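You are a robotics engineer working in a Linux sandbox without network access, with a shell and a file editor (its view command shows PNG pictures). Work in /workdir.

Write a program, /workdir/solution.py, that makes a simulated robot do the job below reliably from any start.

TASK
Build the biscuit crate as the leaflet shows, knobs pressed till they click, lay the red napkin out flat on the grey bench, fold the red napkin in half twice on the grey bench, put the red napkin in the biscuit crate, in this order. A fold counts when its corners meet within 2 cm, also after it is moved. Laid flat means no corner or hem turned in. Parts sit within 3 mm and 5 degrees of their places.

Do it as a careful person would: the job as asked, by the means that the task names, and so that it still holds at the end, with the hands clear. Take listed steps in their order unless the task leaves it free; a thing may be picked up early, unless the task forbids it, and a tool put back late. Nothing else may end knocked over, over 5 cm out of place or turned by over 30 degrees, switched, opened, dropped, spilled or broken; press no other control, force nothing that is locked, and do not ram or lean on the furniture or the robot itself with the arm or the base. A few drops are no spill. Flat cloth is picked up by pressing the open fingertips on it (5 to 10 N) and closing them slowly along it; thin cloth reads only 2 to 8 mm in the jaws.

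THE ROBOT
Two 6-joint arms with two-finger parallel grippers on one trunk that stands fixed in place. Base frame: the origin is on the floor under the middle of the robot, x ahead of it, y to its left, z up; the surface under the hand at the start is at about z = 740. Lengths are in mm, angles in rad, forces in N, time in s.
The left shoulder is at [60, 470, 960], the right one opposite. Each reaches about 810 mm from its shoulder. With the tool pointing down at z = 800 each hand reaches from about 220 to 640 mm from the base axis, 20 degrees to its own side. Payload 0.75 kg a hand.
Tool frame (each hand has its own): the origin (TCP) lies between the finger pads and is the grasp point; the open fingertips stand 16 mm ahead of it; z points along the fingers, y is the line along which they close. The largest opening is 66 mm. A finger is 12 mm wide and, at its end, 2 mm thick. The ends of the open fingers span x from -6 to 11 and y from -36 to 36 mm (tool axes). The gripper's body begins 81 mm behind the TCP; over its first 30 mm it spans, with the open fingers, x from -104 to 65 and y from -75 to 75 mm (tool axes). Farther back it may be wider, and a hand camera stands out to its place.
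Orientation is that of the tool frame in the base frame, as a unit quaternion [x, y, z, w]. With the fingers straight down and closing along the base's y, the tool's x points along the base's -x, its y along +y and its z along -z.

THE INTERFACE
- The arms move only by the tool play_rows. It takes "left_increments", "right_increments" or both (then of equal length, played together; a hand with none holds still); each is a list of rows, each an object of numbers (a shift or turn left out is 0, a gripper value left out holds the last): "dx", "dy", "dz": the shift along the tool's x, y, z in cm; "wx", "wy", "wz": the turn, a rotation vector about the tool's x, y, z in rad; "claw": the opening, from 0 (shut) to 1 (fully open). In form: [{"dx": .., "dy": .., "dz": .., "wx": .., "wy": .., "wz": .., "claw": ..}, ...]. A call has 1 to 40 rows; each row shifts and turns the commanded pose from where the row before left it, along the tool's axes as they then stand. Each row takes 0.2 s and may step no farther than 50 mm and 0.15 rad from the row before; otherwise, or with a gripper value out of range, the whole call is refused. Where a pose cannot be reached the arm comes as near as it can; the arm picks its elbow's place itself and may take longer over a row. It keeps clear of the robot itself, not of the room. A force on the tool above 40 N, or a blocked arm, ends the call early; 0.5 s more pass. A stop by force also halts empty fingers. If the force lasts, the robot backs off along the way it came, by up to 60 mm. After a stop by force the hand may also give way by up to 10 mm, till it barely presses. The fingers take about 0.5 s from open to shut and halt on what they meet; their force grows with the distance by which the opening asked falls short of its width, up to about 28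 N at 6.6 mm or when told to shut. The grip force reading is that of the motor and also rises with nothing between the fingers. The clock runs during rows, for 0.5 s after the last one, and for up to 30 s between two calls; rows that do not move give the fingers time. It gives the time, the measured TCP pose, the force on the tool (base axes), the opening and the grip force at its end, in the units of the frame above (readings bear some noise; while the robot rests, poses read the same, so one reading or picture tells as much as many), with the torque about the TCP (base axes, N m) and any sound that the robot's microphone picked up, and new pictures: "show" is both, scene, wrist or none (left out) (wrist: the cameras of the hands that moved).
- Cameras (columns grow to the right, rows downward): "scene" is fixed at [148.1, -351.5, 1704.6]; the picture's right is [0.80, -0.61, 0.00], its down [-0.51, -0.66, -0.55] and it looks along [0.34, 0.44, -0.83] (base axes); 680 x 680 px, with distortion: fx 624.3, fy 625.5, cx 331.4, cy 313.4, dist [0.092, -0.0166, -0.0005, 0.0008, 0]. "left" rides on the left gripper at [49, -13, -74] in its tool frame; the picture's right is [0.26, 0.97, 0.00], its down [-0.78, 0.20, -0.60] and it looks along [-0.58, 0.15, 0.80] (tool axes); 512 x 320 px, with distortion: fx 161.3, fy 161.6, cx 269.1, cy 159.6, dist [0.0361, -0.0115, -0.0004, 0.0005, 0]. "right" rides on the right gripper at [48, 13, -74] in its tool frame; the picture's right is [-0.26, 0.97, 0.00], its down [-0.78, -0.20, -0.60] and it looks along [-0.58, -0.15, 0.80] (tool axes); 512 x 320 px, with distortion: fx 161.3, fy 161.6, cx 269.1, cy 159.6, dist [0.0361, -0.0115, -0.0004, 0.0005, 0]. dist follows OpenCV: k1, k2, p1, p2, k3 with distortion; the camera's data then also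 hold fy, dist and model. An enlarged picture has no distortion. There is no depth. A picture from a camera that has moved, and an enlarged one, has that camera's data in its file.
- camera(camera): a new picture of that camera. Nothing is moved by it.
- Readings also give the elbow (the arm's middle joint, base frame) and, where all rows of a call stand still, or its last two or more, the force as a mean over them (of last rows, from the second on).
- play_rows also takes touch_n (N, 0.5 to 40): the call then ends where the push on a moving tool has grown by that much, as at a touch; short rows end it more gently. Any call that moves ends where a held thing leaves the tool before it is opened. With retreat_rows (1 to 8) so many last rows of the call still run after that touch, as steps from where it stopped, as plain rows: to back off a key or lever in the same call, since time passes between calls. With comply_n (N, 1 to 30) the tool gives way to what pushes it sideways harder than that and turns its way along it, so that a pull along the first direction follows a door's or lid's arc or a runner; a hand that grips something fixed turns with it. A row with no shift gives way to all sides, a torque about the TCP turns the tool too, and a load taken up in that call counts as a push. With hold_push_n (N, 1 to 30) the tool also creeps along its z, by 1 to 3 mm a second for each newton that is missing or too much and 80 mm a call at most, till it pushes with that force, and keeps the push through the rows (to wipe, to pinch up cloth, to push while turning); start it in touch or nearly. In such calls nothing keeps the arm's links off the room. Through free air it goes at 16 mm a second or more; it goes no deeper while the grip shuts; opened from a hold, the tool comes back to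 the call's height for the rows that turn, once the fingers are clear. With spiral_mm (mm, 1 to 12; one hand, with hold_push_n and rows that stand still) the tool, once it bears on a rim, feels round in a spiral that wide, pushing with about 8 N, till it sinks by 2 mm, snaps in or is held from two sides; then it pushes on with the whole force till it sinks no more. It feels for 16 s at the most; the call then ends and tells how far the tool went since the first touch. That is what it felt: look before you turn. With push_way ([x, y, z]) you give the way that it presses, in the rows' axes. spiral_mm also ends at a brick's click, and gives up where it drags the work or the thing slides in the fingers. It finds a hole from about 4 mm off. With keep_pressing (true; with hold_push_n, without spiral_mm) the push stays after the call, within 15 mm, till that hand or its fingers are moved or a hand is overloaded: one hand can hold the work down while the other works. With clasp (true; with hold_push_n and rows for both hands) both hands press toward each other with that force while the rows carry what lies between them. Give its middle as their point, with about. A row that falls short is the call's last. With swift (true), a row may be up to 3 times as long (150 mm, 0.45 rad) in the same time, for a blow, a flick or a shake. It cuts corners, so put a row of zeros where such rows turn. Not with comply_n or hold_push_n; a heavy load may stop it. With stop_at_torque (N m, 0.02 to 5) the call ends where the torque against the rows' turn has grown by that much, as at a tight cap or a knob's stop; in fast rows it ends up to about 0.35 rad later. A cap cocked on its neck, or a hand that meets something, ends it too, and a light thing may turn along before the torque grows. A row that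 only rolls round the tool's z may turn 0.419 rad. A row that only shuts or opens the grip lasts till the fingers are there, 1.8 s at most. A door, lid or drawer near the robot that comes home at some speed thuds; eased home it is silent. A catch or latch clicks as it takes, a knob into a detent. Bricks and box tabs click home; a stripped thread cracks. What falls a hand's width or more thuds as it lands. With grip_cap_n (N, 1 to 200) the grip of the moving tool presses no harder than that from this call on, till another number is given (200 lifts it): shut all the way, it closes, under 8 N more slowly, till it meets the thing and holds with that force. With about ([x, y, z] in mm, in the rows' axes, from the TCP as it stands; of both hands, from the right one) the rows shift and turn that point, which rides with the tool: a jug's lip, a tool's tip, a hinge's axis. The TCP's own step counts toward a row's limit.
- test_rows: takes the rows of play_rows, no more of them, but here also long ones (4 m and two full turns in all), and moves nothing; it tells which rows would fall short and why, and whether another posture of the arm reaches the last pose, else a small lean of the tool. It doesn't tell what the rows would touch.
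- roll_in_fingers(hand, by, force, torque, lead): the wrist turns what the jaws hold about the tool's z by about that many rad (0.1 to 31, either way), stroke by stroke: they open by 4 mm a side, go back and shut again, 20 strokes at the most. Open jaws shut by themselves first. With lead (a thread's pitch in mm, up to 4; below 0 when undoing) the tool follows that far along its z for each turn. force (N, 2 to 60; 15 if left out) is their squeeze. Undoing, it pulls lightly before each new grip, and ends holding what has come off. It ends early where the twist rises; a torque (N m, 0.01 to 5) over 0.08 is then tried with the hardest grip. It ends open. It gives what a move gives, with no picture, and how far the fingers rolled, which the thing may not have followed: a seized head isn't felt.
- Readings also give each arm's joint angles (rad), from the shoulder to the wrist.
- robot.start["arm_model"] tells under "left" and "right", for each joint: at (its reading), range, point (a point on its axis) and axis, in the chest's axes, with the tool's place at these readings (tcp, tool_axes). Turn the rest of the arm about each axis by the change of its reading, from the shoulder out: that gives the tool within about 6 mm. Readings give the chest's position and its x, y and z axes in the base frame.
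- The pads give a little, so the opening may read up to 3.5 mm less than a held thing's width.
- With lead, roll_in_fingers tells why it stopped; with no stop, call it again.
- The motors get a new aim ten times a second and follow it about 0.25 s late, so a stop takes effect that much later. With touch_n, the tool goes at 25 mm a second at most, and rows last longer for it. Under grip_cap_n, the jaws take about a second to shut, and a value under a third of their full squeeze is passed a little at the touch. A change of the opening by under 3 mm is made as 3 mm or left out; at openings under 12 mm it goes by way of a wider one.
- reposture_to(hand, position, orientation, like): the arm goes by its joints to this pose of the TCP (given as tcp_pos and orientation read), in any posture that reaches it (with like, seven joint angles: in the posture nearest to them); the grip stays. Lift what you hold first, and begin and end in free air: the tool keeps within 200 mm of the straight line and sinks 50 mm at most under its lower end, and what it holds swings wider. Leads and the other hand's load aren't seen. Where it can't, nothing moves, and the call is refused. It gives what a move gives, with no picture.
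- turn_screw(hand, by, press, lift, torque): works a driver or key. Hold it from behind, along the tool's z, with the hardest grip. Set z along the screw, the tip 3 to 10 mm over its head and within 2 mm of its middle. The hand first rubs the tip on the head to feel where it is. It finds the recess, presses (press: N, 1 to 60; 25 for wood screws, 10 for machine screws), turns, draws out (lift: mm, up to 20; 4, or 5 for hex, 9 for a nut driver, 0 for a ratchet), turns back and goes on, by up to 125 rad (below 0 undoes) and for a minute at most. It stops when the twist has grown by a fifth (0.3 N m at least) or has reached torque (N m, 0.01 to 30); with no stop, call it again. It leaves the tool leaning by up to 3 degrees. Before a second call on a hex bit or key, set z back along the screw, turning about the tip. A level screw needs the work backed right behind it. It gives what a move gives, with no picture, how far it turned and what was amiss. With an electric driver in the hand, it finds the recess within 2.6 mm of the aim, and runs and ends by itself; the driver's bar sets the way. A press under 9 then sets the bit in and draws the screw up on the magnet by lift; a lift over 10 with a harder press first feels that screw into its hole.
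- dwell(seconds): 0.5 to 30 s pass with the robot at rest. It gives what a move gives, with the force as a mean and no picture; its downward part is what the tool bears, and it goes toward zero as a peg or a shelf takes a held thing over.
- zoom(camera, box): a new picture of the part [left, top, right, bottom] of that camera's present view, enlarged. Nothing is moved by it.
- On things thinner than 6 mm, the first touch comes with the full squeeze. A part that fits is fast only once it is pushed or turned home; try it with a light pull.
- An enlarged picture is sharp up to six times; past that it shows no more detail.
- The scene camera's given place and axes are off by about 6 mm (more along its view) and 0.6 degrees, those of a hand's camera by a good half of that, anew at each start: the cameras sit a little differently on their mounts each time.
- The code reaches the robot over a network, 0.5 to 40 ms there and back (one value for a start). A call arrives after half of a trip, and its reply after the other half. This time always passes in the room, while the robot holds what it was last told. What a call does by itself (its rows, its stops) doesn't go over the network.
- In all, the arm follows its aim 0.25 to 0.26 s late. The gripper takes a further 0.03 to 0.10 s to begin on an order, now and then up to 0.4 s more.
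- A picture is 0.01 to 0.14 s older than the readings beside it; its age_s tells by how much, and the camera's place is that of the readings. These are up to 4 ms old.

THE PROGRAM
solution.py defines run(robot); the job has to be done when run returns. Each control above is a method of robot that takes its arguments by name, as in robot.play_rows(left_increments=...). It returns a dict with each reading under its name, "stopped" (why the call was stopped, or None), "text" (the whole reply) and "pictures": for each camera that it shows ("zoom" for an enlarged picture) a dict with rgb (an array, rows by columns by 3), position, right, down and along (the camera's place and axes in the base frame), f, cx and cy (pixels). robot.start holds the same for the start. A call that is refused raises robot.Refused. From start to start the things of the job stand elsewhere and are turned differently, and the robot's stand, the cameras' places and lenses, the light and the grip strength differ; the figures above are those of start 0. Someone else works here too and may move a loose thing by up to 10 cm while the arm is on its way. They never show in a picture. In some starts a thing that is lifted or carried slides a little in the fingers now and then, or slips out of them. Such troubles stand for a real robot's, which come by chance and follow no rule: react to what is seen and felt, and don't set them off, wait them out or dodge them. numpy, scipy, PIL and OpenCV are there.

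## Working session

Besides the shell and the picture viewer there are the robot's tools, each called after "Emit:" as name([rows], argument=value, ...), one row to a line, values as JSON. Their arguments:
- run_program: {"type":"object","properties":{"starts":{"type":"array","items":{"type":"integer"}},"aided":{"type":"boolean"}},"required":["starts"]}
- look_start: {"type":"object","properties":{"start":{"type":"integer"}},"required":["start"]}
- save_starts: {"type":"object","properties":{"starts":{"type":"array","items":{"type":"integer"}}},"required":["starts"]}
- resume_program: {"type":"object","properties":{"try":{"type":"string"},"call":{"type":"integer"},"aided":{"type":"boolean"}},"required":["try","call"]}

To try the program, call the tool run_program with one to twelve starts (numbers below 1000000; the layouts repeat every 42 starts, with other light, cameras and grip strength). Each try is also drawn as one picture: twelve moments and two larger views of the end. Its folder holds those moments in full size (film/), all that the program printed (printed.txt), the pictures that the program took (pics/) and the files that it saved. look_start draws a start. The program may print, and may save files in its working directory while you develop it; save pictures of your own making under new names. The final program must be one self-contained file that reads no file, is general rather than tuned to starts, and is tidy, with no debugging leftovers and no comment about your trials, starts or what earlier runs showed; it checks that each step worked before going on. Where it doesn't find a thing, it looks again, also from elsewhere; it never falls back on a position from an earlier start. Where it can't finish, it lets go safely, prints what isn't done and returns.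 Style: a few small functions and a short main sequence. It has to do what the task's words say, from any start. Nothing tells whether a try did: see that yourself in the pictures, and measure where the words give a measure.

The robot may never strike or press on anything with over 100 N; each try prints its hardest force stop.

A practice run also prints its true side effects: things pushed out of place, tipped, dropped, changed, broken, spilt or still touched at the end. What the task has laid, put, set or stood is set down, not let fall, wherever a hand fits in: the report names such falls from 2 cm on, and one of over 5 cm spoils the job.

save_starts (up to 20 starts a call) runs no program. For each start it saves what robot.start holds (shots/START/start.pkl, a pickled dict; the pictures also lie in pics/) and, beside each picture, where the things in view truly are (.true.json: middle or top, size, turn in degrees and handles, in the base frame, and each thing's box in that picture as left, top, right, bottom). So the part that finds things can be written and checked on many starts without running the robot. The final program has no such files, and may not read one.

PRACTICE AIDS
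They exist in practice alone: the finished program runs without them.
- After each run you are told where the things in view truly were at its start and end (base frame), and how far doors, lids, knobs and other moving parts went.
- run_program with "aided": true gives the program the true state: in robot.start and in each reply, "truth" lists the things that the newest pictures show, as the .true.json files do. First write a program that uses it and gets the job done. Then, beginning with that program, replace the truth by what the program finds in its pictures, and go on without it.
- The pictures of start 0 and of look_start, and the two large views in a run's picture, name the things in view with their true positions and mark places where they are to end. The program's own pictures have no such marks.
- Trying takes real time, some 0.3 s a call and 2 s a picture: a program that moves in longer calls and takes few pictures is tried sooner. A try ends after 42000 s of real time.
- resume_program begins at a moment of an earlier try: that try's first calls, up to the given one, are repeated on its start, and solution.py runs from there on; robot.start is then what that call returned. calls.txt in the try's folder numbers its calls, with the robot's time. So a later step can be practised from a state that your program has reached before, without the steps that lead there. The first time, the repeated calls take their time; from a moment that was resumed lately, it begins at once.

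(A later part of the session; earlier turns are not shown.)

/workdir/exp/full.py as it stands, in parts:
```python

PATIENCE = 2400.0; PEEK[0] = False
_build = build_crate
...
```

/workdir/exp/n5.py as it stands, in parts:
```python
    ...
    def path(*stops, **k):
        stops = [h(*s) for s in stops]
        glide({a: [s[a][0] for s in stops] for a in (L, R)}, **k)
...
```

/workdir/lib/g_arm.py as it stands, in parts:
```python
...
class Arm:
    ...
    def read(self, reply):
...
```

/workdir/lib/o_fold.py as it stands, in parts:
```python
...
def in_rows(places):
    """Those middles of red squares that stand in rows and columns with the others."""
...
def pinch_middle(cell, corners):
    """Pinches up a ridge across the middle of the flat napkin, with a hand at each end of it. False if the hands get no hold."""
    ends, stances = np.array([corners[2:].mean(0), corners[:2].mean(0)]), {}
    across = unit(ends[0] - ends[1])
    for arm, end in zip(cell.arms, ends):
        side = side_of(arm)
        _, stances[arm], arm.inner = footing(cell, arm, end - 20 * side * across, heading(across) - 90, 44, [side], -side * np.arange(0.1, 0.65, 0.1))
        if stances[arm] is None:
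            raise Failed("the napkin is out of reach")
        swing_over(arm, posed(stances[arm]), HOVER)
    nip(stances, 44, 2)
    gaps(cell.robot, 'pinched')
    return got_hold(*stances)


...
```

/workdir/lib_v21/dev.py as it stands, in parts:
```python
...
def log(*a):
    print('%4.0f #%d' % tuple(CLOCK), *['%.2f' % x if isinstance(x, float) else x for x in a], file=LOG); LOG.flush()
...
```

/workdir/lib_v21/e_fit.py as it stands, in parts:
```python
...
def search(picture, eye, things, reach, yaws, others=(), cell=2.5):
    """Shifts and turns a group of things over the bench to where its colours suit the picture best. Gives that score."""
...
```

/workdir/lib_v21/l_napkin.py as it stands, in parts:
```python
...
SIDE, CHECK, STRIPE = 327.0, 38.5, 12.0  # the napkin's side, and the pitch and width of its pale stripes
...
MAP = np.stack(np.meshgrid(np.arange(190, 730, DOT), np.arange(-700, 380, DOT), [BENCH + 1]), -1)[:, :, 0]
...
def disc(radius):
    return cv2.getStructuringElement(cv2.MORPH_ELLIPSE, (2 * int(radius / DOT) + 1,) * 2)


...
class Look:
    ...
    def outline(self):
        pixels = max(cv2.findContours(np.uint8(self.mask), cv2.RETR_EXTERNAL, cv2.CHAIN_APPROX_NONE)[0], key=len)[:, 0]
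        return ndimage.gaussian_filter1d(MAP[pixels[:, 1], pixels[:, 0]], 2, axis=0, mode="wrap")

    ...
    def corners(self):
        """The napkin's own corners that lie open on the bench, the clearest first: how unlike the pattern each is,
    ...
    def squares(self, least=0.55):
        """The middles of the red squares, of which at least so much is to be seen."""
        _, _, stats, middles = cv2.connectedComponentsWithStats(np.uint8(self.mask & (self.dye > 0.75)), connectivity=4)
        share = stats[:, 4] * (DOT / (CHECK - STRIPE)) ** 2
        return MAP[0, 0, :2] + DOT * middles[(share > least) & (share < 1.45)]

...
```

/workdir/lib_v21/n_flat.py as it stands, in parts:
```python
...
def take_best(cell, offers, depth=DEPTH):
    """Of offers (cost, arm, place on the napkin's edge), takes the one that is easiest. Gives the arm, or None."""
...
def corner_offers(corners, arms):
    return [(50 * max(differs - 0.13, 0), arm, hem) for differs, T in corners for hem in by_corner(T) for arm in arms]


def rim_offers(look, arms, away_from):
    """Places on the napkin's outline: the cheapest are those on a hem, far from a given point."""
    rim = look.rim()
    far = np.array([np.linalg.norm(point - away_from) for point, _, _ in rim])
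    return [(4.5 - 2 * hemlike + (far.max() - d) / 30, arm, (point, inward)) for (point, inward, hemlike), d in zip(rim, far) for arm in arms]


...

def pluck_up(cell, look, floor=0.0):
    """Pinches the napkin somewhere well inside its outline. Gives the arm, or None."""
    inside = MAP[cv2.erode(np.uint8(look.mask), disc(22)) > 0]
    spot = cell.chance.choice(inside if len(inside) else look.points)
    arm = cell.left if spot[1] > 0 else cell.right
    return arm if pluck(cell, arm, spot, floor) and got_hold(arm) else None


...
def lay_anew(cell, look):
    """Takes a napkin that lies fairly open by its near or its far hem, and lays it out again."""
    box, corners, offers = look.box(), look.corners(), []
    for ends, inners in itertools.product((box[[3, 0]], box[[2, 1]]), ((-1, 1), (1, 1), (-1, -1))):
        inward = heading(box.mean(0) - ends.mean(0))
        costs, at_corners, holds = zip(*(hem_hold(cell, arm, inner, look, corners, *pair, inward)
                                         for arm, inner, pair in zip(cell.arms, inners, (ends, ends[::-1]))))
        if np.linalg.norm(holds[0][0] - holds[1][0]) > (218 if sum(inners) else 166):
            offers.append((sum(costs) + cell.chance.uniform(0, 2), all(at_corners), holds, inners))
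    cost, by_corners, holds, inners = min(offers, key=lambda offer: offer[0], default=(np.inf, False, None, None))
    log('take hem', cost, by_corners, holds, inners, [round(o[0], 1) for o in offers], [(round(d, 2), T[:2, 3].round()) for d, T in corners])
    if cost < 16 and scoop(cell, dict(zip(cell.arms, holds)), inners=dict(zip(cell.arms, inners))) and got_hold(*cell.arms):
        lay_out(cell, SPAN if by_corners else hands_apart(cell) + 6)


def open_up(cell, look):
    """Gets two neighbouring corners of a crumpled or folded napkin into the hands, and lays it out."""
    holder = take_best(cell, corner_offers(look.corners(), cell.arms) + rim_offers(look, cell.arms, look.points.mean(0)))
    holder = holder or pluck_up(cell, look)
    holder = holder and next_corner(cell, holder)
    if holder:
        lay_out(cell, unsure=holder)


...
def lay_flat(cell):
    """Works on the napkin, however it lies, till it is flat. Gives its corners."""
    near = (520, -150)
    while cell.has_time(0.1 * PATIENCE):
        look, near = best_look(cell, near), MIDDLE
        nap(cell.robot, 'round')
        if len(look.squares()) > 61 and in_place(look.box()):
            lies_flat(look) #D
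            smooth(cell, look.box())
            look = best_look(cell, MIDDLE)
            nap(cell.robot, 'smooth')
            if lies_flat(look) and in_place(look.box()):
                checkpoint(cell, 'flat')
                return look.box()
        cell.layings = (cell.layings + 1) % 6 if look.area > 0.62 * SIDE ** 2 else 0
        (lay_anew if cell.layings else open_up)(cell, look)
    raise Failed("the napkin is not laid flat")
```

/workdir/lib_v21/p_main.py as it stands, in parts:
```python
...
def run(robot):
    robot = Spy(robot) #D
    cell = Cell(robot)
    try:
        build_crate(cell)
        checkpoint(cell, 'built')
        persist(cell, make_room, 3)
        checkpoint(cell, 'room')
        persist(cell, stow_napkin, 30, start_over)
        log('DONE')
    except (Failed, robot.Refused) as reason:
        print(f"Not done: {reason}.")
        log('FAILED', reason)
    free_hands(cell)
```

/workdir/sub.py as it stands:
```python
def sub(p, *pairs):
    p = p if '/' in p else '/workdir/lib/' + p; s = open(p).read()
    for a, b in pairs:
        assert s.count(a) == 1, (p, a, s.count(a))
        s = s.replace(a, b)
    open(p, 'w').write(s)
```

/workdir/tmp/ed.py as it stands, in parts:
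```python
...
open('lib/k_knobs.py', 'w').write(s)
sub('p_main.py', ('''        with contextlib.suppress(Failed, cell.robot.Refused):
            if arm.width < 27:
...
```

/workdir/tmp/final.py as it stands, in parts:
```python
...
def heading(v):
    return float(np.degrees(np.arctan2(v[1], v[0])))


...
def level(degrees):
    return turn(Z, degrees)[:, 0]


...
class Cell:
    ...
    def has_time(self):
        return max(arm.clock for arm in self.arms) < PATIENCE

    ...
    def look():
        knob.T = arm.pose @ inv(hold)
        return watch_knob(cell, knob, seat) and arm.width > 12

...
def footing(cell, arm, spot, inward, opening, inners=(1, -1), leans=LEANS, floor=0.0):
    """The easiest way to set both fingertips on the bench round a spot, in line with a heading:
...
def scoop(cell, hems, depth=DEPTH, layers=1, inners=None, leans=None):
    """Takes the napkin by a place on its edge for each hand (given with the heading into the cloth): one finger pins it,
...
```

```bash
cd /workdir; cat tmp/lf.py | head -30; for s in 84 86 91 96 97 100 103; do python3 tmp/lf.py runs/166_start$s | cut -c1-1500; done
```

```text
import sys,re
for l in open(sys.argv[1]+'/log.txt'):
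    m=re.match(r'\s*(\d+) #(\d+)\s+(.*)',l)
    if not m: continue
    t,c,s=m.groups()
    if s.startswith('NAP round') or s.startswith('NAP smooth'):
        C=eval(s[s.index('['):s.index(']]')+2]); print('\n%s#%s %s %s z%s'%(t,c,s.split()[1],s.split()[-2],[p[2]-740 for p in C]),end=' ')
    elif s.startswith('take hem'): print('HEM',s.split()[2],s.split()[3],re.search(r'\) (\(-?1, -?1\))',s).group(1) if 'None' not in s else '',end=' ')
    elif s.startswith('KITE'): print('K%d'%float(s.split()[1]),end=' ')
    elif s.startswith('lay out'): print('LAY',s.split()[2],end=' ')
    elif s.startswith('squares'): print('sq',s.split()[1],end=' ')
    elif s.startswith('flat:'): print(s[6:],end=' ')
    elif s.startswith('CHECKPOINT flat') or 'RETRY' in s: print('**',s[:40],end=' ')
print()

700#621 round 0.29 z[2, 3, 1, 4] K388 LAY 300 LAY 269.00 
870#700 round 0.84 z[2, 10, 1, 1] HEM 0.59 True (-1, -1) LAY 269.00 
929#730 round 0.98 z[1, 1, 1, 2] sq 64 ripple 11.16 missing 4.50 short 7.32 
962#750 smooth 0.99 z[1, 1, 1, 2] sq 64 ripple 10.37 missing 3.00 short -0.71 ** CHECKPOINT flat ** RETRY stow_napkin the napkin is not seen ** RETRY stow_napkin the right arm cannot r 
1465#1060 round 0.24 z[1, 1, 3, 1] K344 LAY 270.48 K350 LAY 275.46 LAY 269.00 
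1721#1185 round 0.58 z[1, 1, 1, 1] K293 K376 LAY 269.00 
1906#1275 round 0.96 z[1, 1, 8, 1] sq 64 ripple 15.78 missing 3.00 short 7.81 
1937#1293 smooth 0.97 z[1, 1, 4, 1] sq 64 ripple 13.05 missing 1.50 short 3.20 ** CHECKPOINT flat ** RETRY stow_napkin the napkin is not neat 
2001#1334 round 0.51 z[4, 3, 1, 2] K387 LAY 300 LAY 269.00 
2174#1411 round 0.91 z[1, 21, 6, 1] HEM 0.99 True (-1, 1) LAY 269.00 
2230#1439 round 0.98 z[1, 11, 1, 8] sq 64 ripple 13.51 missing 4.20 short 4.34 
2263#1459 smooth 1.00 z[1, 10, 1, 8] sq 64 ripple 10.35 missing 3.00 short -2.96 ** CHECKPOINT flat ** RETRY stow_napkin the napkin is not seen 

702#621 round 0.24 z[16, 2, 1, 5] K391 LAY 269.00 
807#670 round 0.97 z[6, 2, 13, 1] sq 64 ripple 13.09 missing 4.50 short 3.15 
844#692 smooth 0.98 z[6, 2, 2, 1] sq 64 ripple 11.60 missing 2.10 short 2.35 ** CHECKPOINT flat ** RETRY stow_napkin the napkin is not neat 
910#738 round 0.50 z[8, 5, 1, 9] 
966#774 round 0.49 z[7, 6, 1, 9] K273 K368 LAY 269.00 
1138#861 round 0.42 z[23, 1, -4, 15] K321 K367 LAY 300 LAY 269.00 
1346#960 round 0.97 z[3, 2, 1, 9] sq 64 ripple 13.09 missing 3.00 short 4.45 
1379#980 smooth 0.97 z[2, 2, 1, 8] sq 64 ripple 13.12 missing 3.00 short 4.29 ** CHECKPOINT flat ** RETRY stow_napkin once more 
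1890#1300 round 0.24 z[1, 1, 1, 1] K288 K240 K372 LAY 300 LAY 269.00 
2158#1430 round 0.81 z[1, 7, 9, 1] HEM 1.83 True (1, 1) LAY 269.00 
2229#1466 round 0.97 z[1, 1, 2, 12] sq 64 ripple 11.57 missing 7.50 short 2.67 
2270#1492 smooth 0.97 z[1, 1, 2, 11] sq 64 ripple 11.78 missing 7.50 short 1.46 HEM 0.61 True (-1, -1) LAY 269.00 
2328#1521 round 1.00 z[9, 13, 2, 1] sq 64 ripple 11.31 missing 1.50 short -2.88 
2364#1543 smooth 1.00 z[8, 11, 2, 1] sq 64 ripple 11.32 missing 1.50 short -3.36 ** CHECKPOINT flat ** RETRY stow_napkin the napkin's corners d 

870#761 round 0.22 z[1, 1, 8, 0] K278 K318 K390 LAY 300 LAY 269.00 
1139#888 round 0.73 z[2, 26, 8, 10] HEM 5.12 False (1, 1) LAY 232.15 
1198#920 round 0.98 z[6, 18, 5, 10] sq 64 ripple 15.47 missing 10.50 short 10.80 
1235#944 smooth 0.98 z[3, 15, 4, 9] sq 64 ripple 13.92 missing 10.50 short 7.81 HEM 1.78 True (-1, 1) LAY 269.00 
1290#971 round 1.00 z[3, 1, 1, 9] sq 64 ripple 11.67 missing 3.00 short -3.59 
1322#991 smooth 1.00 z[3, 1, 1, 10] sq 64 ripple 11.58 missing 3.00 short -4.47 ** CHECKPOINT flat ** RETRY stow_napkin the napkin is not seen 
1798#1290 round 0.18 z[9, 1, 1, 1] K375 LAY 300 LAY 269.00 
1981#1384 round 0.87 z[1, 7, 1, 23] HEM 1.76 True (1, 1) 
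2025#1409 round 0.94 z[1, 14, 7, 1] sq 64 ripple 10.18 missing 6.00 short 3.90 
2057#1429 smooth 0.96 z[1, 11, 5, 1] sq 64 ripple 11.55 missing 6.00 short -0.30 HEM 0.98 True (-1, -1) LAY 269.00 
2113#1457 round 1.00 z[6, 1, 1, 8] sq 64 ripple 11.15 missing 1.50 short -2.36 
2145#1477 smooth 1.00 z[5, 1, 1, 8] sq 64 ripple 11.13 missing 1.50 short -3.11 ** CHECKPOINT flat ** RETRY stow_napkin the napkin's corners d 
2308#1587 round 0.26 z[5, 10, 1, 9] K117 
2381#1624 round 0.15 z[1, 0, 11, 1] K119 
2454#1665 round 0.22 z[1, 13, 12, 1] K184 K371 LAY 269.00 
2619#1745 round 0.77 z[34, 1, 1, 2] HEM 0.93 True (-1, -1) LAY 269.00 ** RETRY stow_napkin the napkin is not laid 

893#776 round 0.20 z[17, 2, 1, 38] K350 LAY 300 LAY 269.00 
1086#869 round 0.45 z[3, 1, 2, 1] K321 K369 K354 K357 LAY 280.46 LAY 269.00 
1446#1041 round 0.60 z[8, 1, 1, 1] HEM 2.56 True (1, 1) 
1490#1068 round 0.61 z[7, 1, 1, 10] HEM 2.65 True (-1, 1) 
1533#1095 round 0.62 z[5, 1, 1, 11] HEM 3.40 True (1, 1) LAY 269.00 
1592#1125 round 0.98 z[4, 11, 8, 15] sq 64 ripple 11.96 missing 3.00 short 2.94 
1628#1147 smooth 0.99 z[4, 9, 3, 10] sq 64 ripple 11.51 missing 3.00 short -1.56 ** CHECKPOINT flat 
1673#1177 round 0.88 z[4, 9, 2, 10] HEM 1.40 True (1, 1) LAY 269.00 
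1730#1206 round 1.00 z[1, 1, 1, 1] sq 64 ripple 11.49 missing 1.50 short -3.57 
1765#1228 smooth 1.00 z[1, 1, 1, 1] sq 64 ripple 10.47 missing 1.50 short -5.01 ** CHECKPOINT flat ** RETRY stow_napkin the napkin is not seen 
2280#1552 round 0.26 z[1, 1, 1, 10] K358 LAY 300 LAY 269.00 
2448#1631 round 0.92 z[1, 1, 12, 1] HEM 1.01 True (1, 1) 
2498#1663 round 0.93 z[1, 1, 2, 1] HEM 6.26 False (-1, 1) LAY 224.02 
2554#1691 round 0.98 z[4, 8, 1, 10] sq 64 ripple 12.45 missing 1.50 short 0.32 
2593#1713 smooth 1.00 z[1, 8, 1, 7] sq 64 ripple 10.58 missing 1.50 short -5.59 ** CHECKPOINT flat ** RETRY stow_napkin the napkin is not seen 

702#614 round 0.22 z[1, 15, 77, 6] K342 LAY 268.88 LAY 269.00 
901#710 round 0.59 z[26, 18, 1, 1] K384 LAY 300 LAY 269.00 
1088#801 round 0.45 z[-44, 32, 36, 1] K238 K340 LAY 300 LAY 269.00 
1302#901 round 0.65 z[1, 17, 12, 12] HEM 5.51 False (-1, 1) LAY 176.99 
1368#933 round 0.96 z[8, 18, 1, 19] sq 64 ripple 12.01 missing 5.40 short 3.64 
1408#955 smooth 0.98 z[7, 17, 1, 13] sq 64 ripple 10.39 missing 3.30 short -2.04 ** CHECKPOINT flat ** RETRY stow_napkin the napkin is not neat 
1511#1017 round 0.51 z[1, 18, 2, 1] K225 K334 K388 LAY 300 LAY 269.00 
1819#1160 round 0.52 z[5, 1, 4, 2] K369 LAY 300 LAY 269.00 
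1967#1230 round 0.48 z[42, 4, 3, 6] K361 LAY 300 LAY 269.00 
2123#1307 round 0.69 z[12, 1, 47, 1] HEM 7.87 False (-1, 1) LAY 186.74 
2188#1342 round 0.83 z[17, 18, 19, 6] HEM 3.15 True (-1, -1) LAY 269.00 
2254#1376 round 0.90 z[13, 20, 1, 13] sq 63 
2295#1402 smooth 0.92 z[4, 20, 4, 13] sq 63 HEM 4.79 True (1, 1) 
2344#1431 round 0.93 z[5, 20, 5, 13] sq 63 
2385#1457 smooth 0.94 z[4, 20, 4, 11] sq 63 HEM 4.43 True (1, 1) 
2434#1486 round 0.95 z[6, 20, 3, 20] sq 63 
2476#1512 smooth 0.94 z[4, 20, 3, 14] sq 63 HEM 4.40 True (1, 1) 
2525#1542 round 0.94 z[5, 20, 7, 17] sq 63 
2567#1568 smooth 0.94 z[5, 20, 6, 12] sq 63 K383 LAY 300 LAY 269.00 ** RETRY stow_napkin the napkin is not laid 

688#606 round 0.32 z[1, 4, 2, 1] K368 LAY 300 LAY 269.00 
847#682 round 0.78 z[16, 1, 1, 2] HEM 1.52 True (-1, 1) LAY 269.00 
905#712 round 0.99 z[1, 8, 11, 1] sq 64 ripple 11.57 missing 3.00 short 4.01 
937#732 smooth 1.00 z[2, 8, 8, 1] sq 64 ripple 11.52 missing 3.00 short 2.75 ** CHECKPOINT flat ** RETRY stow_napkin the napkin's corners d 
1084#826 round 0.25 z[15, 26, 1, 1] K150 
1146#856 round 0.18 z[0, 0, 4, 2] K210 K394 LAY 300 LAY 269.00 
1364#959 round 0.70 z[1, 20, 0, 25] HEM 5.36 False (-1, 1) LAY 185.29 
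1431#993 round 0.92 z[1, 3, 1, 23] sq 63 
1472#1017 smooth 0.93 z[1, 1, 1, 22] sq 63 HEM 1.31 True (1, 1) 
1529#1047 round 0.91 z[1, 1, 1, 23] sq 63 
1566#1071 smooth 0.92 z[1, 1, 1, 22] sq 62 HEM 1.09 True (1, 1) LAY 269.00 
1621#1099 round 0.98 z[1, 8, 6, 1] sq 64 ripple 11.33 missing 3.00 short -1.01 
1654#1119 smooth 0.98 z[1, 8, 6, 1] sq 64 ripple 11.97 missing 3.00 short -1.05 ** CHECKPOINT flat ** RETRY stow_napkin the napkin is not seen 
2112#1407 round 0.31 z[1, 8, 1, 0] K211 K349 LAY 298.47 LAY 269.00 
2347#1513 round 0.67 z[1, 16, 4, 13] HEM inf False (-1, 1) 
2354#1519 round 0.67 z[1, 16, 4, 13] HEM inf False (-1, 1) 
2362#1525 round 0.67 z[1, 16, 4, 13] HEM inf False (-1, 1) 
2369#1531 round 0.67 z[1, 16, 4, 13] HEM inf False (-1, 1) 
2377#1537 round 0.67 z[1, 16, 4, 13] HEM inf False (-1, 1) 
2384#1543 round 0.67 z[1, 16, 4, 13] K342 LAY 265.08 LAY 269.00 
2536#1613 round 0.51 z[2, 8, 3, 5] K405 LAY 300 LAY 269.00 ** RETRY stow_napkin the napkin is not laid 

696#615 round 0.21 z[2, 1, 1, 26] K277 K342 LAY 300 K359 LAY 300 LAY 269.00 
1022#770 round 0.59 z[31, 1, 1, 20] HEM inf False  
1027#774 round 0.59 z[31, 1, 1, 20] HEM inf False  
1033#778 round 0.59 z[31, 1, 1, 20] HEM inf False  
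1038#782 round 0.59 z[31, 1, 1, 20] HEM inf False  
1043#786 round 0.59 z[31, 1, 1, 20] HEM inf False  
1049#790 round 0.59 z[31, 1, 1, 20] K334 K450 LAY 300 LAY 269.00 
1258#890 round 0.34 z[1, 12, 21, 17] K319 K311 K300 K274 K331 K298 K259 
1679#1092 round 0.28 z[1, 32, 2, 1] K305 K329 K350 LAY 300 LAY 269.00 
1951#1222 round 0.98 z[14, 1, 6, 2] sq 64 ripple 10.58 missing 6.30 short -2.75 
1990#1246 smooth 0.98 z[14, 1, 4, 2] sq 64 ripple 10.36 missing 6.30 short -3.22 HEM 2.33 True (-1, -1) LAY 269.00 
2056#1278 round 0.98 z[2, 12, 1, 4] sq 64 ripple 10.33 missing 6.00 short 0.12 
2092#1300 smooth 0.98 z[1, 13, 1, 4] sq 64 ripple 9.58 missing 6.00 short -2.86 HEM 5.06 False (-1, 1) 
2139#1328 round 0.96 z[1, 12, 3, 5] sq 64 ripple 8.30 missing 6.00 short 1.69 
2175#1350 smooth 0.98 z[1, 12, 1, 5] sq 64 ripple 8.68 missing 6.00 short -1.35 HEM 4.28 True (1, 1) 
2221#1378 round 0.97 z[1, 13, 1, 5] sq 64 ripple 7.77 missing 6.00 short -0.50 
2257#1400 smooth 0.98 z[1, 13, 1, 5] sq 64 ripple 7.98 missing 6.00 short -0.67 HEM 5.20 False (-1, 1) LAY 230.97 
2322#1435 round 0.96 z[9, 1, 8, 17] sq 62 
2358#1457 smooth 0.98 z[9, 1, 5, 1] sq 64 ripple 10.46 missing 7.50 short -1.48 HEM 2.09 True (-1, 1) LAY 269.00 
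2416#1486 round 0.98 z[1, 11, 2, 11] sq 64 ripple 12.10 missing 7.50 short -2.99 
2452#1508 smooth 1.00 z[1, 11, 1, 20] sq 64 ripple 10.07 missing 6.00 short -4.27 
2514#1539 round 0.25 z[1, 4, 1, 13] K359 LAY 282.46 LAY 269.00 ** RETRY stow_napkin the napkin is not laid 
```

```bash
cd /workdir; cat > tmp/hs.py <<'E'
import re,glob,sys,numpy as np
rows=[]
for f in sorted(sum((glob.glob('runs/%s_*/log.txt'%a) for a in sys.argv[1].split(',')),[])):
    L=open(f).read().split('\n')
    for i,l in enumerate(L):
        if 'take hem' in l and 'inf False' not in l:
            j=next((j for j in range(i+1,len(L)) if 'NAP round' in L[j]),len(L)); B=L[i:j]
            pl=[re.search(r'plan (\w+) (\S+) \[(.*)\] (\S+)',b) for b in B if ' plan ' in b]; pl=[p for p in pl if p][-2:]
            sc=[b for b in B if 'SCOOPED' in b]
            if not sc: rows.append(('noedge',)); continue
            w,_,sq=[eval(x) for x in re.findall(r'\[.*?\]',sc[0])]
            st=re.findall(r'\[(.*?)\]',[b for b in B if 'straddle' in b][0])
            for p,a,b,s in zip(pl,w,sq,st):
                v=np.array(p.group(3).split(),float)
                rows.append((p.group(1)[0],'far' if v[0]>450 else 'near',p.group(4),b>0.25,f[5:-8].replace('start','')+l[4:11],v.round(1).tolist(),a,' '.join(s.split())))
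import collections
print(sorted(collections.Counter(r[:4] for r in rows).items()))
for r in sorted(r for r in rows if len(r)>1 and not r[3]): print(*r)
E
python3 tmp/hs.py 165,166; grep -B12 "RETRY stow_napkin the right arm cannot" runs/166_start84/log.txt | cut -c1-150; grep -h RETRY runs/16[56]_*/log.txt | cut -c11- | sed 's/\[.*//; s/^[0-9 ]*//' | sort | uniq -c
```

```text
[(('l', 'far', '-1', True), 3), (('l', 'far', '1', False), 4), (('l', 'far', '1', True), 2), (('l', 'near', '-1', False), 12), (('l', 'near', '-1', True), 78), (('l', 'near', '1', False), 13), (('l', 'near', '1', True), 35), (('noedge',), 2), (('r', 'far', '-1', True), 1), (('r', 'far', '1', False), 2), (('r', 'far', '1', True), 9), (('r', 'near', '-1', False), 8), (('r', 'near', '-1', True), 35), (('r', 'near', '1', False), 14), (('r', 'near', '1', True), 78)]
l far 1 False 166_103 #1350  [572.0, 150.0, 744.0, 0.1, -0.4, -172.0] 2.1 2.6 0.9 -0.3 1.2
l far 1 False 166_97 #1402  [585.0, 144.0, 744.0, -0.0, -0.4, -184.0] 2.3 2. 1.1 -0.3 1.3
l far 1 False 166_97 #1457  [586.5, 132.0, 744.4, -0.0, -0.5, -184.0] 2.3 2.3 1.3 -0.1 1.7
l far 1 False 166_97 #1512  [587.9, 119.0, 744.4, -0.0, -0.5, -184.0] 2.3 2.3 1.2 -0.3 1.4
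l near -1 False 165_46 #753 t [388.2, 186.9, 742.0, -0.0, 0.0, 72.0] 1.9 -1.3 1.3 0.1 2.2
l near -1 False 165_46 #775 t [375.3, 180.8, 742.0, -0.0, 0.0, 76.0] 2.2 -1.2 1.2 0.2 2.5
l near -1 False 165_46 #797 t [364.8, 187.2, 742.0, -0.0, 0.0, 72.0] 7.7 -1.2 1.1 0.1 2.1
l near -1 False 165_52 #1076  [322.0, 105.1, 742.0, -0.0, 0.0, 84.0] 1.9 -0. 1. -0.2 1.6
l near -1 False 165_52 #718 t [317.0, 73.0, 742.0, -0.0, -0.0, 92.0] 1.5 -0. 1.5 -0.2 2.1
l near -1 False 165_72 #766 t [310.9, 68.1, 743.2, -0.2, -0.0, 100.0] 3.0 0.4 1.4 0.2 2.2
l near -1 False 166_101 #1513  [359.5, 121.7, 742.0, -0.0, -0.0, 92.0] 2.3 -1.2 1.2 -0.2 2.
l near -1 False 166_101 #1584  [296.0, 85.8, 742.8, -0.2, -0.0, 92.0] 3.5 -0.1 1.3 -0. 2.1
l near -1 False 166_103 #1300  [297.5, 118.0, 742.0, -0.0, -0.0, 96.0] 8.1 -0.8 1.3 -0.1 2.
l near -1 False 166_93 #1415  [291.5, 140.9, 742.0, -0.0, -0.0, 96.0] 4.0 -2. 1.6 0.2 2.9
l near -1 False 166_93 #779 t [307.1, 88.7, 742.0, -0.0, 0.0, 87.8] 2.1 -2.1 1.5 0.1 2.5
l near -1 False 166_96 #1068  [374.9, 62.5, 742.0, -0.0, 0.0, 30.0] 2.9 -1.8 1.4 0.1 2.2
l near 1 False 165_45 #824 t [288.5, 137.9, 742.0, -0.0, 0.0, -92.0] 2.0 1.3 0.7 0.1 1.9
l near 1 False 165_46 #1189  [290.5, 115.7, 742.0, -0.0, -0.0, -88.0] 2.4 -1. 1.4 0.1 2.4
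l near 1 False 165_46 #1259  [279.5, 116.8, 742.0, -0.0, 0.0, -92.0] 1.9 -1.1 1.4 0.3 2.4
l near 1 False 165_64 #805 t [300.3, 86.7, 742.0, -0.0, -0.0, -76.0] 2.1 -2.2 1.7 0. 2.6
l near 1 False 165_72 #792 t [305.8, 59.9, 742.0, -0.0, -0.0, -76.0] 5.5 -1.1 1.3 0.1 2.2
l near 1 False 166_101 #1014  [313.5, 102.8, 742.0, -0.0, -0.0, -84.0] 5.5 -1.3 1.1 0. 2.
l near 1 False 166_101 #1109  [296.5, 71.9, 742.0, -0.0, -0.0, -80.0] 1.6 -1.2 1.4 0. 2.3
l near 1 False 166_87 #1267  [295.0, 88.7, 742.0, -0.0, -0.0, -88.0] 6.5 1.9 0.6 -0.1 1.3
l near 1 False 166_91 #1384  [303.0, 90.3, 742.0, -0.0, -0.0, -88.0] 4.2 -0.5 1. 0.1 2.1
l near 1 False 166_93 #1038  [298.8, 172.1, 742.0, -0.0, -0.0, -72.0] 2.3 -1.7 1.4 0. 2.3
l near 1 False 166_93 #1169  [284.4, 115.9, 742.0, -0.0, -0.0, -80.0] 2.7 -2.1 1.5 0. 2.4
l near 1 False 166_93 #1458  [285.9, 135.6, 742.0, -0.0, 0.0, -96.0] 4.8 -2. 1.4 -0.2 2.4
l near 1 False 166_96 #1041  [373.7, 45.8, 742.0, -0.0, -0.0, -68.0] 1.9 -2. 1.6 -0.2 2.2
r far 1 False 166_103 #1350  [591.0, -167.1, 744.0, 0.0, -0.4, 6.0] 3.0 -0.5 0.9 -0.2 1.5
r far 1 False 166_97 #1402  [570.7, -174.0, 743.6, -0.0, -0.3, -2.0] 1.7 2.9 0.9 -0.4 1.1
r near -1 False 165_48 #1346  [329.0, -128.5, 742.0, -0.0, 0.0, 86.0] 10.9 -0.9 1.2 0.1 2.1
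r near -1 False 165_52 #1191  [292.5, -121.1, 742.0, -0.0, 0.0, 86.0] 2.3 -0.6 1.4 -0. 2.3
r near -1 False 165_52 #818 t [305.0, -124.0, 742.0, -0.0, 0.0, 86.0] 8.7 -0.4 1.3 -0.3 1.9
r near -1 False 165_53 #1164  [344.8, -171.7, 742.0, -0.0, -0.0, 102.0] 8.0 -0.9 1.2 0.3 2.4
r near -1 False 165_57 #731 t [348.4, -166.0, 742.0, -0.0, -0.0, 98.0] 3.5 -0.5 1.3 0.2 2.6
r near -1 False 165_64 #672 t [345.0, -69.0, 742.0, -0.0, 0.0, 82.0] 2.4 -1.3 1.1 -0.2 1.9
r near -1 False 166_101 #1482  [386.7, -105.0, 742.0, -0.0, -0.0, 95.7] 3.5 -1.1 1.5 0.1 2.4
r near -1 False 166_101 #875 t [318.2, -63.4, 742.0, -0.0, 0.0, 74.0] 2.0 -1.3 1.2 -0.1 1.8
r near 1 False 165_45 #1114  [290.5, -129.5, 742.0, -0.0, -0.0, -90.0] 1.7 -1.9 1.3 0.1 2.3
r near 1 False 165_45 #1236  [292.0, -129.5, 742.0, -0.0, -0.0, -90.0] 2.0 -2.1 1.2 0.1 2.2
r near 1 False 165_45 #904 t [343.9, -163.0, 742.0, -0.0, -0.0, -82.0] 1.4 -2.2 1.1 0.4 2.7
r near 1 False 165_46 #730 t [329.4, -82.2, 742.4, 0.1, -0.0, -102.0] 5.3 -0.2 1.2 -0.3 1.8
r near 1 False 165_48 #1371  [314.5, -119.7, 742.0, -0.0, 0.0, -94.0] 7.4 -1. 1.2 0. 2.1
r near 1 False 165_50 #913 t [368.4, -152.6, 742.4, -0.1, -0.0, -82.0] 2.4 -1.2 1.1 0. 2.
r near 1 False 165_60 #1278  [347.5, -148.6, 742.0, -0.0, -0.0, -86.0] 8.0 -1.5 1.1 0. 2.1
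r near 1 False 165_64 #743 t [292.5, -107.0, 742.4, 0.1, -0.0, -98.0] 6.6 -0.7 1.3 0. 2.1
r near 1 False 165_72 #1312  [294.0, -98.0, 742.8, 0.2, -0.0, -98.0] 1.0 0.4 1.5 0.2 2.5
r near 1 False 165_79 #1220  [347.0, -132.5, 742.0, -0.0, -0.0, -90.0] 7.8 -0.9 1.3 -0.1 1.9
r near 1 False 166_100 #1017  [307.5, -114.2, 742.0, -0.0, -0.0, -86.0] 2.0 -0.9 1.1 -0.1 1.7
r near 1 False 166_87 #1465  [338.0, -131.5, 742.0, -0.0, 0.0, -94.0] 2.7 -2.6 1.5 0.2 2.6
r near 1 False 166_93 #1124  [309.9, -163.5, 742.0, -0.0, -0.0, -82.0] 8.4 -2. 1. 0. 2.1
r near 1 False 166_96 #1631  [324.0, -121.1, 742.0, -0.0, 0.0, -94.0] 1.7 -1.2 1.4 0.2 2.5
1312 #961    excess [-20.6   8.2   9.3  16.8]
1334 #973    NAP patted [[715, -470, 753], [702, -467, 751], [711, -467, 751], [696, -473, 758]] 0.25 770.00
1334 #973       gaps patted [13, 5, 20, 9, 11, 18]
1338 #977    crate in look 0.69
1338 #978    NAP stroked [[715, -470, 753], [702, -467, 751], [711, -467, 751], [696, -473, 758]] 0.25 770.00
1338 #978       gaps stroked [13, 5, 20, 9, 11, 18]
1338 #978    CORNER differs 0.30 reach [  1.4 -11.8]
1338 #978 NEAT 4 regular 17 whole 16
1338 #978    excess [-4.4  5.6  5.7  9. ]
1338 #978    CORNER differs 0.30 reach [  1.4 -11.8]
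1338 #978 RETRY stow_napkin the napkin is not seen to lie neatly folded in the crate
1347 #987    crate in look 0.66
1347 #987 RETRY stow_napkin the right arm cannot reach [ 656. -387.  769.]
      1 RETRY <lambda> a part has slipped out of the fingers
      6 RETRY <lambda> a side or a rail has fallen over
      5 RETRY <lambda> a side or a rail is not where it was
      2 RETRY <lambda> the left arm cannot reach 
      1 RETRY make_room the crate does not come to where it is needed
      6 RETRY stow_napkin once more
     15 RETRY stow_napkin the napkin is not laid flat
     12 RETRY stow_napkin the napkin is not neatly folded
      9 RETRY stow_napkin the napkin is not seen to lie neatly folded in the crate
      5 RETRY stow_napkin the napkin's corners do not meet
      3 RETRY stow_napkin the right arm cannot reach 
```

```bash
cd /workdir; for d in 164_start78 163_start78 166_start84 166_start96 166_start103 165_start66; do python3 - $d <<'E'
import sys,glob,os,re
d='runs/'+sys.argv[1]+'/'
fs=sorted((os.path.getmtime(f),int(re.search(r'[pvh](\d{4})_',f).group(1))) for f in glob.glob(d+'[pvh][0-9]*.jpg'))
clk={}
for l in open(d+'log.txt'):
    m=re.match(r'\s*(\d+) #(\d+)',l)
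    if m: clk[int(m.group(2))]=int(m.group(1))
at=lambda n: clk[min(clk,key=lambda k:abs(k-n))]
print(d,[(round(t-fs[0][0]),at(n)) for t,n in fs[::max(1,len(fs)//7)]+fs[-1:]])
E
done; uptime; du -sh runs; df -h /workdir | tail -1
```

```text
runs/164_start78/ [(0, 1262), (22, 1270), (42, 1275), (119, 1296), (137, 1303), (208, 1328), (208, 1328)]
runs/163_start78/ [(0, 1262), (21, 1270), (38, 1275), (128, 1296), (147, 1303), (225, 1328), (225, 1328)]
runs/166_start84/ [(0, 5), (496, 309), (801, 568), (1742, 929), (2569, 1278), (3615, 1800), (4819, 2306), (5596, 2613)]
runs/166_start96/ [(0, 6), (499, 322), (805, 552), (1146, 831), (2909, 1446), (3603, 1905), (5079, 2456), (5897, 2876), (6025, 2933)]
runs/166_start103/ [(0, 5), (434, 262), (670, 455), (1132, 745), (2399, 1105), (3503, 1643), (4644, 2139), (5486, 2598), (5613, 2646)]
runs/165_start66/ [(0, 7), (414, 279), (680, 490), (958, 715), (2024, 1174), (2911, 1498), (4329, 2076), (5103, 2411), (5342, 2491)]
 22:31:47 up 12:22,  0 users,  load average: 0.18, 0.30, 0.35
13G	runs
/dev/vda        252G   14G   68G  18% /
```

```bash
cd /workdir; cat > tmp/st2.py <<'E'
import re,numpy as np,sys,glob
np.set_printoptions(precision=1,suppress=True,linewidth=200)
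get=lambda l: np.array(eval(re.search(r'(\[\[.*\]\])',l).group(1)),float)
mx=lambda C: np.linalg.norm(C[:,None]-C,axis=-1).max()
R=[]
for d in sorted(sum((glob.glob('runs/%s_*/'%a) for a in sys.argv[1].split(',')),[])):
    L=[l for l in open(d+'log.txt').read().split('\n') if 'NAP' in l]
    for i,l in enumerate(L):
        if 'NAP apex' in l and i+2<len(L):
            a=max(j for j in range(i) if 'NAP laid2' in L[j]); C=get(L[a])
            p=max((j for j in range(i) if 'NAP pinched' in L[j]),default=None)
            if p is None: continue
            F=get(L[p]); bottom=F[:,0]>F[:,0].mean(); far=C[:,0]>C[:,0].mean()
            try: o=[np.flatnonzero((far==f)&(bottom==b))[0] for f,b in ((1,1),(1,0),(0,0),(0,1))]
            except IndexError: continue
            C1=get(next(m for m in L[p:] if 'NAP laid2' in m))[o]
            C=C[o]; E=get(L[i+2])[o]; Pt=None
            for m in L[i+2:]:
                if 'NAP round' in m: break
                if 'patted' in m: Pt=get(m)[o]; break
            if mx(E)>60: continue
            rel=lambda E: np.r_[(E[1]-E[0])[:2],E[2]-E[:2].mean(0),E[3]-E[:2].mean(0)]
            f1=np.r_[(C1[1]-C1[0])[:2],(C1[2]-C1[3])[:2]]
            row=np.r_[-f1[1],f1[0],-f1[3],f1[2],(C[1]-C[0])[:2],(C[2]-C[3])[:2],rel(E),mx(E),rel(Pt)[2:] if Pt is not None else [np.nan]*6,mx(Pt) if Pt is not None else np.nan]
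            R.append(row); print(d[5:-1].replace('start','').ljust(8),' '.join(('|' if k in (4,8,10,13,16,17,20,23) else '')+'%3.0f'%v for k,v in enumerate(row) if v==v))
R=np.array(R); print(np.nanmean(R,0)); print(np.nanstd(R,0)); np.save('tmp/R.npy',R)
E
python3 tmp/st2.py 158,165,166
```

```text
158_47    -2   5   6   0 | -2   5   7   0 | -2   5 | -7  -6  14 |-15  -2  18 | 25
158_56    -3  -1  -0   4 | -2   0   1   3 | -3   0 | 10   6   8 |-12   6  16 | 22 | 12   3   4 | -8   6  14 | 22
158_68    -7   1  -1   1 | -7   1  -1   0 | -8  -1 | 11   6   8 |  3   6  16 | 19 | 13   2   5 |  3   2  10 | 17
158_68    -5   2  -6   0 | -4   2  -5   0 | -4   2 | 17  10  -0 |-14   2   2 | 32
158_71    -1  -1  -2   3 | -1  -1  -1   3 |  0  -4 |  6  -9  10 |-30   4  18 | 39
158_71     4   4   4  -2 |  4   5   4  -3 |  4   4 |  5   7   2 | -7   5   8 | 14 |  6   2   2 | -6   6   8 | 15
158_74     2   0   1  -1 |  3   0   1  -2 | -7  -6 | 18  13   2 |  6   9  -0 | 26
158_78    -3  -2   2   1 | -3  -1   3   1 | -4  -1 | -3   0   4 | -4   0  10 | 13 | -2  -0   1 | -5  -0   9 | 11
158_78    -2  -1  -3  -3 | -2  -1  -2  -3 | -1  -2 | -4   0   7 |-20  -1  17 | 27
158_83    -2  -1  -1  -1 |  0   2   0  -1 | -4  -1 | 10  -8  10 | -1  -8   8 | 17 |  6 -11   3 | -6  -9   4 | 14
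165_48    -8  -6  -8   1 | -7  -4  -8   2 | -6  -4 | 22   8   0 |-10   9  18 | 37
165_48    -6   2  -2   1 | -6   2  -1   1 | -5   1 | 16   4  -0 | -4  -0  12 | 24 | 16  -2  -0 | -0  -4  10 | 19
165_50     5  11   8   0 |  8  10  10  -1 |  6  11 |  3   2  -1 |  1   2   6 | 13 |  3   1  -0 |  1   1   6 | 14
165_53   -11   2  -6   2 |-10   2  -5   1 |-11  -2 | -8  -7   6 |-28   1  12 | 35
165_53    -3   1  -8   0 | -4   1  -6  -1 | -6  -1 |  4  -2   8 |-22  -6  12 | 28
165_57     1   1   4   3 |  1   1   5   2 |  0   2 | 10   7   0 |  0   6  16 | 18 | 11   4   1 |  2   5  14 | 16
165_57    -2   2   3   1 | -1   3   4   0 | -2   3 |  7   2   2 | -4   4  16 | 18 |  6   0   1 |  0   2   2 |  6
165_60     2   1   6   1 |  2   2   7   1 | -3  -1 | 16  10   8 | -2   4  16 | 22 | 22   3   3 |  6   0   7 | 24
165_60   -11 -10  -8   4 |-11  -9  -8   5 | -9 -10 | 22   2   0 | -8  -1  25 | 40
165_64    12   0  13 -19 | 12   0  13 -21 |  9   1 |  4   6  14 | -2  14  11 | 19 |  6   3   7 |  0  13   9 | 17
165_64    -9   3   1   3 | -8   3   1   4 | -7   3 | 22  18  -2 |  0  10   4 | 31
165_66    -1  -1  -2   2 | -1   0  -1   2 | -1   0 | 12   9   2 |  6   8  10 | 15 | 14   5   2 |  9   5   8 | 15
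165_72     2   3   5  -3 |  3   4   4  -5 |  2   2 | -5  -3  14 |-11  -3  14 | 19 | -4  -2  10 |-12  -2  10 | 16
165_72     1   1   8   5 |  2   2   9   4 |  0   2 |-10  15   2 | -5   5  22 | 24 | -6  17   2 | -4   2  16 | 21
165_79   -12   1 -12  18 |-12   1  -9  14 |-13  -1 | 30  20   8 | -2  -4  14 | 42
166_100   -9  -4 -11   0 |-10  -3 -11   0 | -7  -2 |  4  -1  14 |-22  19  25 | 40
166_100   -9   2  -2   2 | -8   3  -2   2 | -8   0 | 17   1  -0 |  4   1   8 | 21 | 16  -5   0 |  2  -3   0 | 21
166_101    3   0   7   1 |  3   1   8   0 |  3   1 | -4  -6   0 | -2  -2   6 |  9
166_104   -0   2  -3   2 |  0   2  -2   1 |  1   2 |  8   3   6 |-10   8  18 | 23 | 10   0   0 |  0   5  12 | 16
166_84   -10   0  -3   2 | -9   2  -3   2 |-11  -2 | 12   5   5 | -8   4  21 | 25 | 12  -4   0 | -6   2   8 | 20
166_84    -1  13  -0   3 |  0  13   1   2 | -1   8 |  6  -1   2 |-16  -5  14 | 26 |  4  -2   2 |-20  -2  12 | 26
166_85    -4   3   4   4 | -2   4   5   3 | -4   3 | -4  -6  20 |-13  -4  22 | 27 |  1 -12   6 |-10 -10  10 | 17
166_85     4   5   8   1 |  5   4   9  -1 |  4   2 | -2   2   8 |-16   3  19 | 26 | -0   2   6 | -8   2  14 | 17
166_86     8  -2   9   2 |  8  -1  10   2 | 10   1 |  1  10   0 | -4   4  10 | 16 |  6   6   1 | -4   3   7 | 12
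166_86   -12   1  -5  21 |-12   3  -3  16 |-11   1 | 16  16  -0 |-10  14  18 | 31
166_87   -15  -9 -10   1 |-13  -3 -11   1 |-12  -2 | -5  16  16 |-14  42  17 | 51
166_87    -7   4  -5   2 | -7   5  -3   3 |-10  -1 | 43  10   2 | 27  12  16 | 49
166_91     3  -1   6   2 |  4   0   5   2 |-12  -9 | 19  26  -2 | -2  26  26 | 40 | 30   3  -1 | 18   8   5 | 38
166_91    -2   1  -1   2 | -2   1  -1   1 | -4  -1 | 11   2   0 |-16   6   5 | 28
166_96    -6   3  -1   1 | -6   3  -2  -2 | -5   1 |  6  10   8 | -2   8   8 | 15 |  8   8   7 |  1   8   6 | 15
166_96     2   3   3   2 |  1   3   4   1 |  0   2 |  1   7  12 |-10   6  12 | 18 |  4   4   5 | -8   6  10 | 15
[-2.8  0.9 -0.   1.7 -2.3  1.6  0.6  1.  -3.5  0.1  8.1  5.   5.2 -7.3  5.2 13.8 26.   8.   1.   2.7 -2.1  2.   8.9 17.8]
[ 5.9  4.   5.9  5.4  5.9  3.5  5.9  5.   5.6  3.7 11.   8.   5.5 10.2  8.9  6.2 10.   8.1  5.7  2.8  7.5  5.1  3.8  5.9]
```

```bash
cd /workdir; cat > tmp/st3.py <<'E'
import numpy as np,itertools
np.set_printoptions(precision=2,suppress=True,linewidth=200)
R=np.load('tmp/R.npy'); d=R[:,[4,6]].mean(1)
names='fx fy ix iy iz ox oy oz'.split(); E=R[:,8:16]
sl=np.array([np.polyfit(d,E[:,k],1)[0] for k in range(8)]); print(dict(zip(names,sl.round(2))))
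ok=~np.isnan(R[:,17]); print('pat change',(R[ok,17:23]-R[ok,10:16]).mean(0))
def gap(E):
    f=np.c_[E[:,:2],0*E[:,0]]/2; C=np.stack([f,-f,E[:,2:5],E[:,5:8]],1); return np.linalg.norm(C[:,:,None]-C[:,None],axis=-1).max((1,2))
P=E*[1,1,1,1,.5,1,1,.65]+[0,0,2,-2.7,0,3.5,-2.7,0]
soft=lambda g:(1/(1+np.exp((g-18)/2))).mean()
geo=np.array([1,.6,-.5,-.3,0,.5,.3,0])
for nm,s in(('geo',geo),('reg',sl)):
  for d0 in (0,3,5,7,9):
    r=[(soft(gap(P+d0*s+[0,0,x,y,0,x,y,0])),x,y) for x in range(-8,9,2) for y in range(-8,5,2)]
    print(nm,d0,'%.2f'%soft(gap(P+d0*s)),np.array(max(r)),'| if exact delta',d0-1,'%.2f'%soft(gap(P+np.outer(d0-1-d,s))))
E
python3 tmp/st3.py
```

```text
{'fx': np.float64(0.81), 'fy': np.float64(0.27), 'ix': np.float64(-0.71), 'iy': np.float64(-0.14), 'iz': np.float64(-0.02), 'ox': np.float64(0.3), 'oy': np.float64(-0.27), 'oz': np.float64(-0.21)}
pat change [ 1.88 -3.92 -2.71  2.79 -2.33 -5.33]
geo 0 0.37 [ 0.38 -2.    0.  ] | if exact delta -1 0.34
geo 3 0.42 [ 0.43 -2.    0.  ] | if exact delta 2 0.45
geo 5 0.43 [ 0.43 -2.    0.  ] | if exact delta 4 0.48
geo 7 0.40 [ 0.41 -2.    0.  ] | if exact delta 6 0.48
geo 9 0.36 [ 0.37 -4.   -4.  ] | if exact delta 8 0.46
reg 0 0.37 [ 0.38 -2.    0.  ] | if exact delta -1 0.35
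reg 3 0.44 [ 0.45 -2.    2.  ] | if exact delta 2 0.47
reg 5 0.47 [0.48 0.   2.  ] | if exact delta 4 0.52
reg 7 0.49 [0.49 0.   2.  ] | if exact delta 6 0.55
reg 9 0.48 [0.49 2.   2.  ] | if exact delta 8 0.57
```

```bash
cd /workdir; cat > tmp/e.py <<'E'
import sys; sys.path.insert(0,'/workdir')
from sub import sub
sub('o_fold.py',
('''        _, stances[arm], arm.inner = footing(cell, arm, end - 20 * side * across, heading''',
'''        spot = end + side * (2.3 * X - 20 * across)    # a little askew, since the inner layer gains on the outer one in the second fold
        _, stances[arm], arm.inner = footing(cell, arm, spot, heading'''))
sub('n_flat.py',
('''def pluck_up(cell, look, floor=0.0):
    """Pinches the napkin somewhere well inside its outline. Gives the arm, or None."""
    inside = MAP[cv2.erode(np.uint8(look.mask), disc(22)) > 0]
    spot = cell.chance.choice(inside if len(inside) else look.points)
''','''def pluck_up(cell, look, floor=0.0, toward=None):
    """Pinches the napkin well inside its outline: anywhere, or as far as can be toward a heading. Gives the arm, or None."""
    inside = MAP[cv2.erode(np.uint8(look.mask), disc(22)) > 0]
    spots = inside if len(inside) else look.points
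    spot = cell.chance.choice(spots) if toward is None else spots[np.argmax(spots @ level(toward))]
'''),
('''    holder = take_best(cell, corner_offers(look.corners(), cell.arms) + rim_offers(look, cell.arms, look.points.mean(0)))
''','''    folded_twice = look.area < 0.33 * SIDE ** 2 and len(in_rows(look.squares(0.7))) > 10
    log('open up', folded_twice)
    holder = folded_twice and pluck_up(cell, look, toward=-45)
    holder = holder or take_best(cell, corner_offers(look.corners(), cell.arms) + rim_offers(look, cell.arms, look.points.mean(0)))
'''),
('''    if cost < 16 and scoop(''','''    if cost > 16:
        open_up(cell, look)
    elif scoop('''),
("    while cell.has_time(0.1 * PATIENCE):","    while cell.has_time(400):"))
sub('p_main.py',("stow_napkin, 30, start_over","stow_napkin, 60, start_over"))
E
python3 tmp/e.py; grep -n "def disc" -A3 lib/l_napkin.py; grep -n "^DOT\|DOT =" lib/l_napkin.py; sed -i 's/PATIENCE = 2400.0/PATIENCE = 2000.0/' exp/full.py; ./mk.sh exp/full.py; cp -r lib lib_v22; python3 strip.py tmp/final.py; python3 -c "
import ast,builtins
src=open('tmp/final.py').read(); g={}; exec(src,g)
import symtable
def walk(t):
    for s in t.get_symbols():
        if s.is_global() and s.get_name() not in g and not hasattr(builtins,s.get_name()): print('undefined',s.get_name(),t.get_name())
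    for c in t.get_children(): walk(c)
walk(symtable.symtable(src,'f','exec'))"
```

```text
16:def disc(radius):
17-    return cv2.getStructuringElement(cv2.MORPH_ELLIPSE, (2 * int(radius / DOT) + 1,) * 2)
18-
19-
6:DOT = 1.5                                # mm to a pixel of the map
2537 lines; left over: ['log(', 'log(']
undefined y top
undefined box top
```

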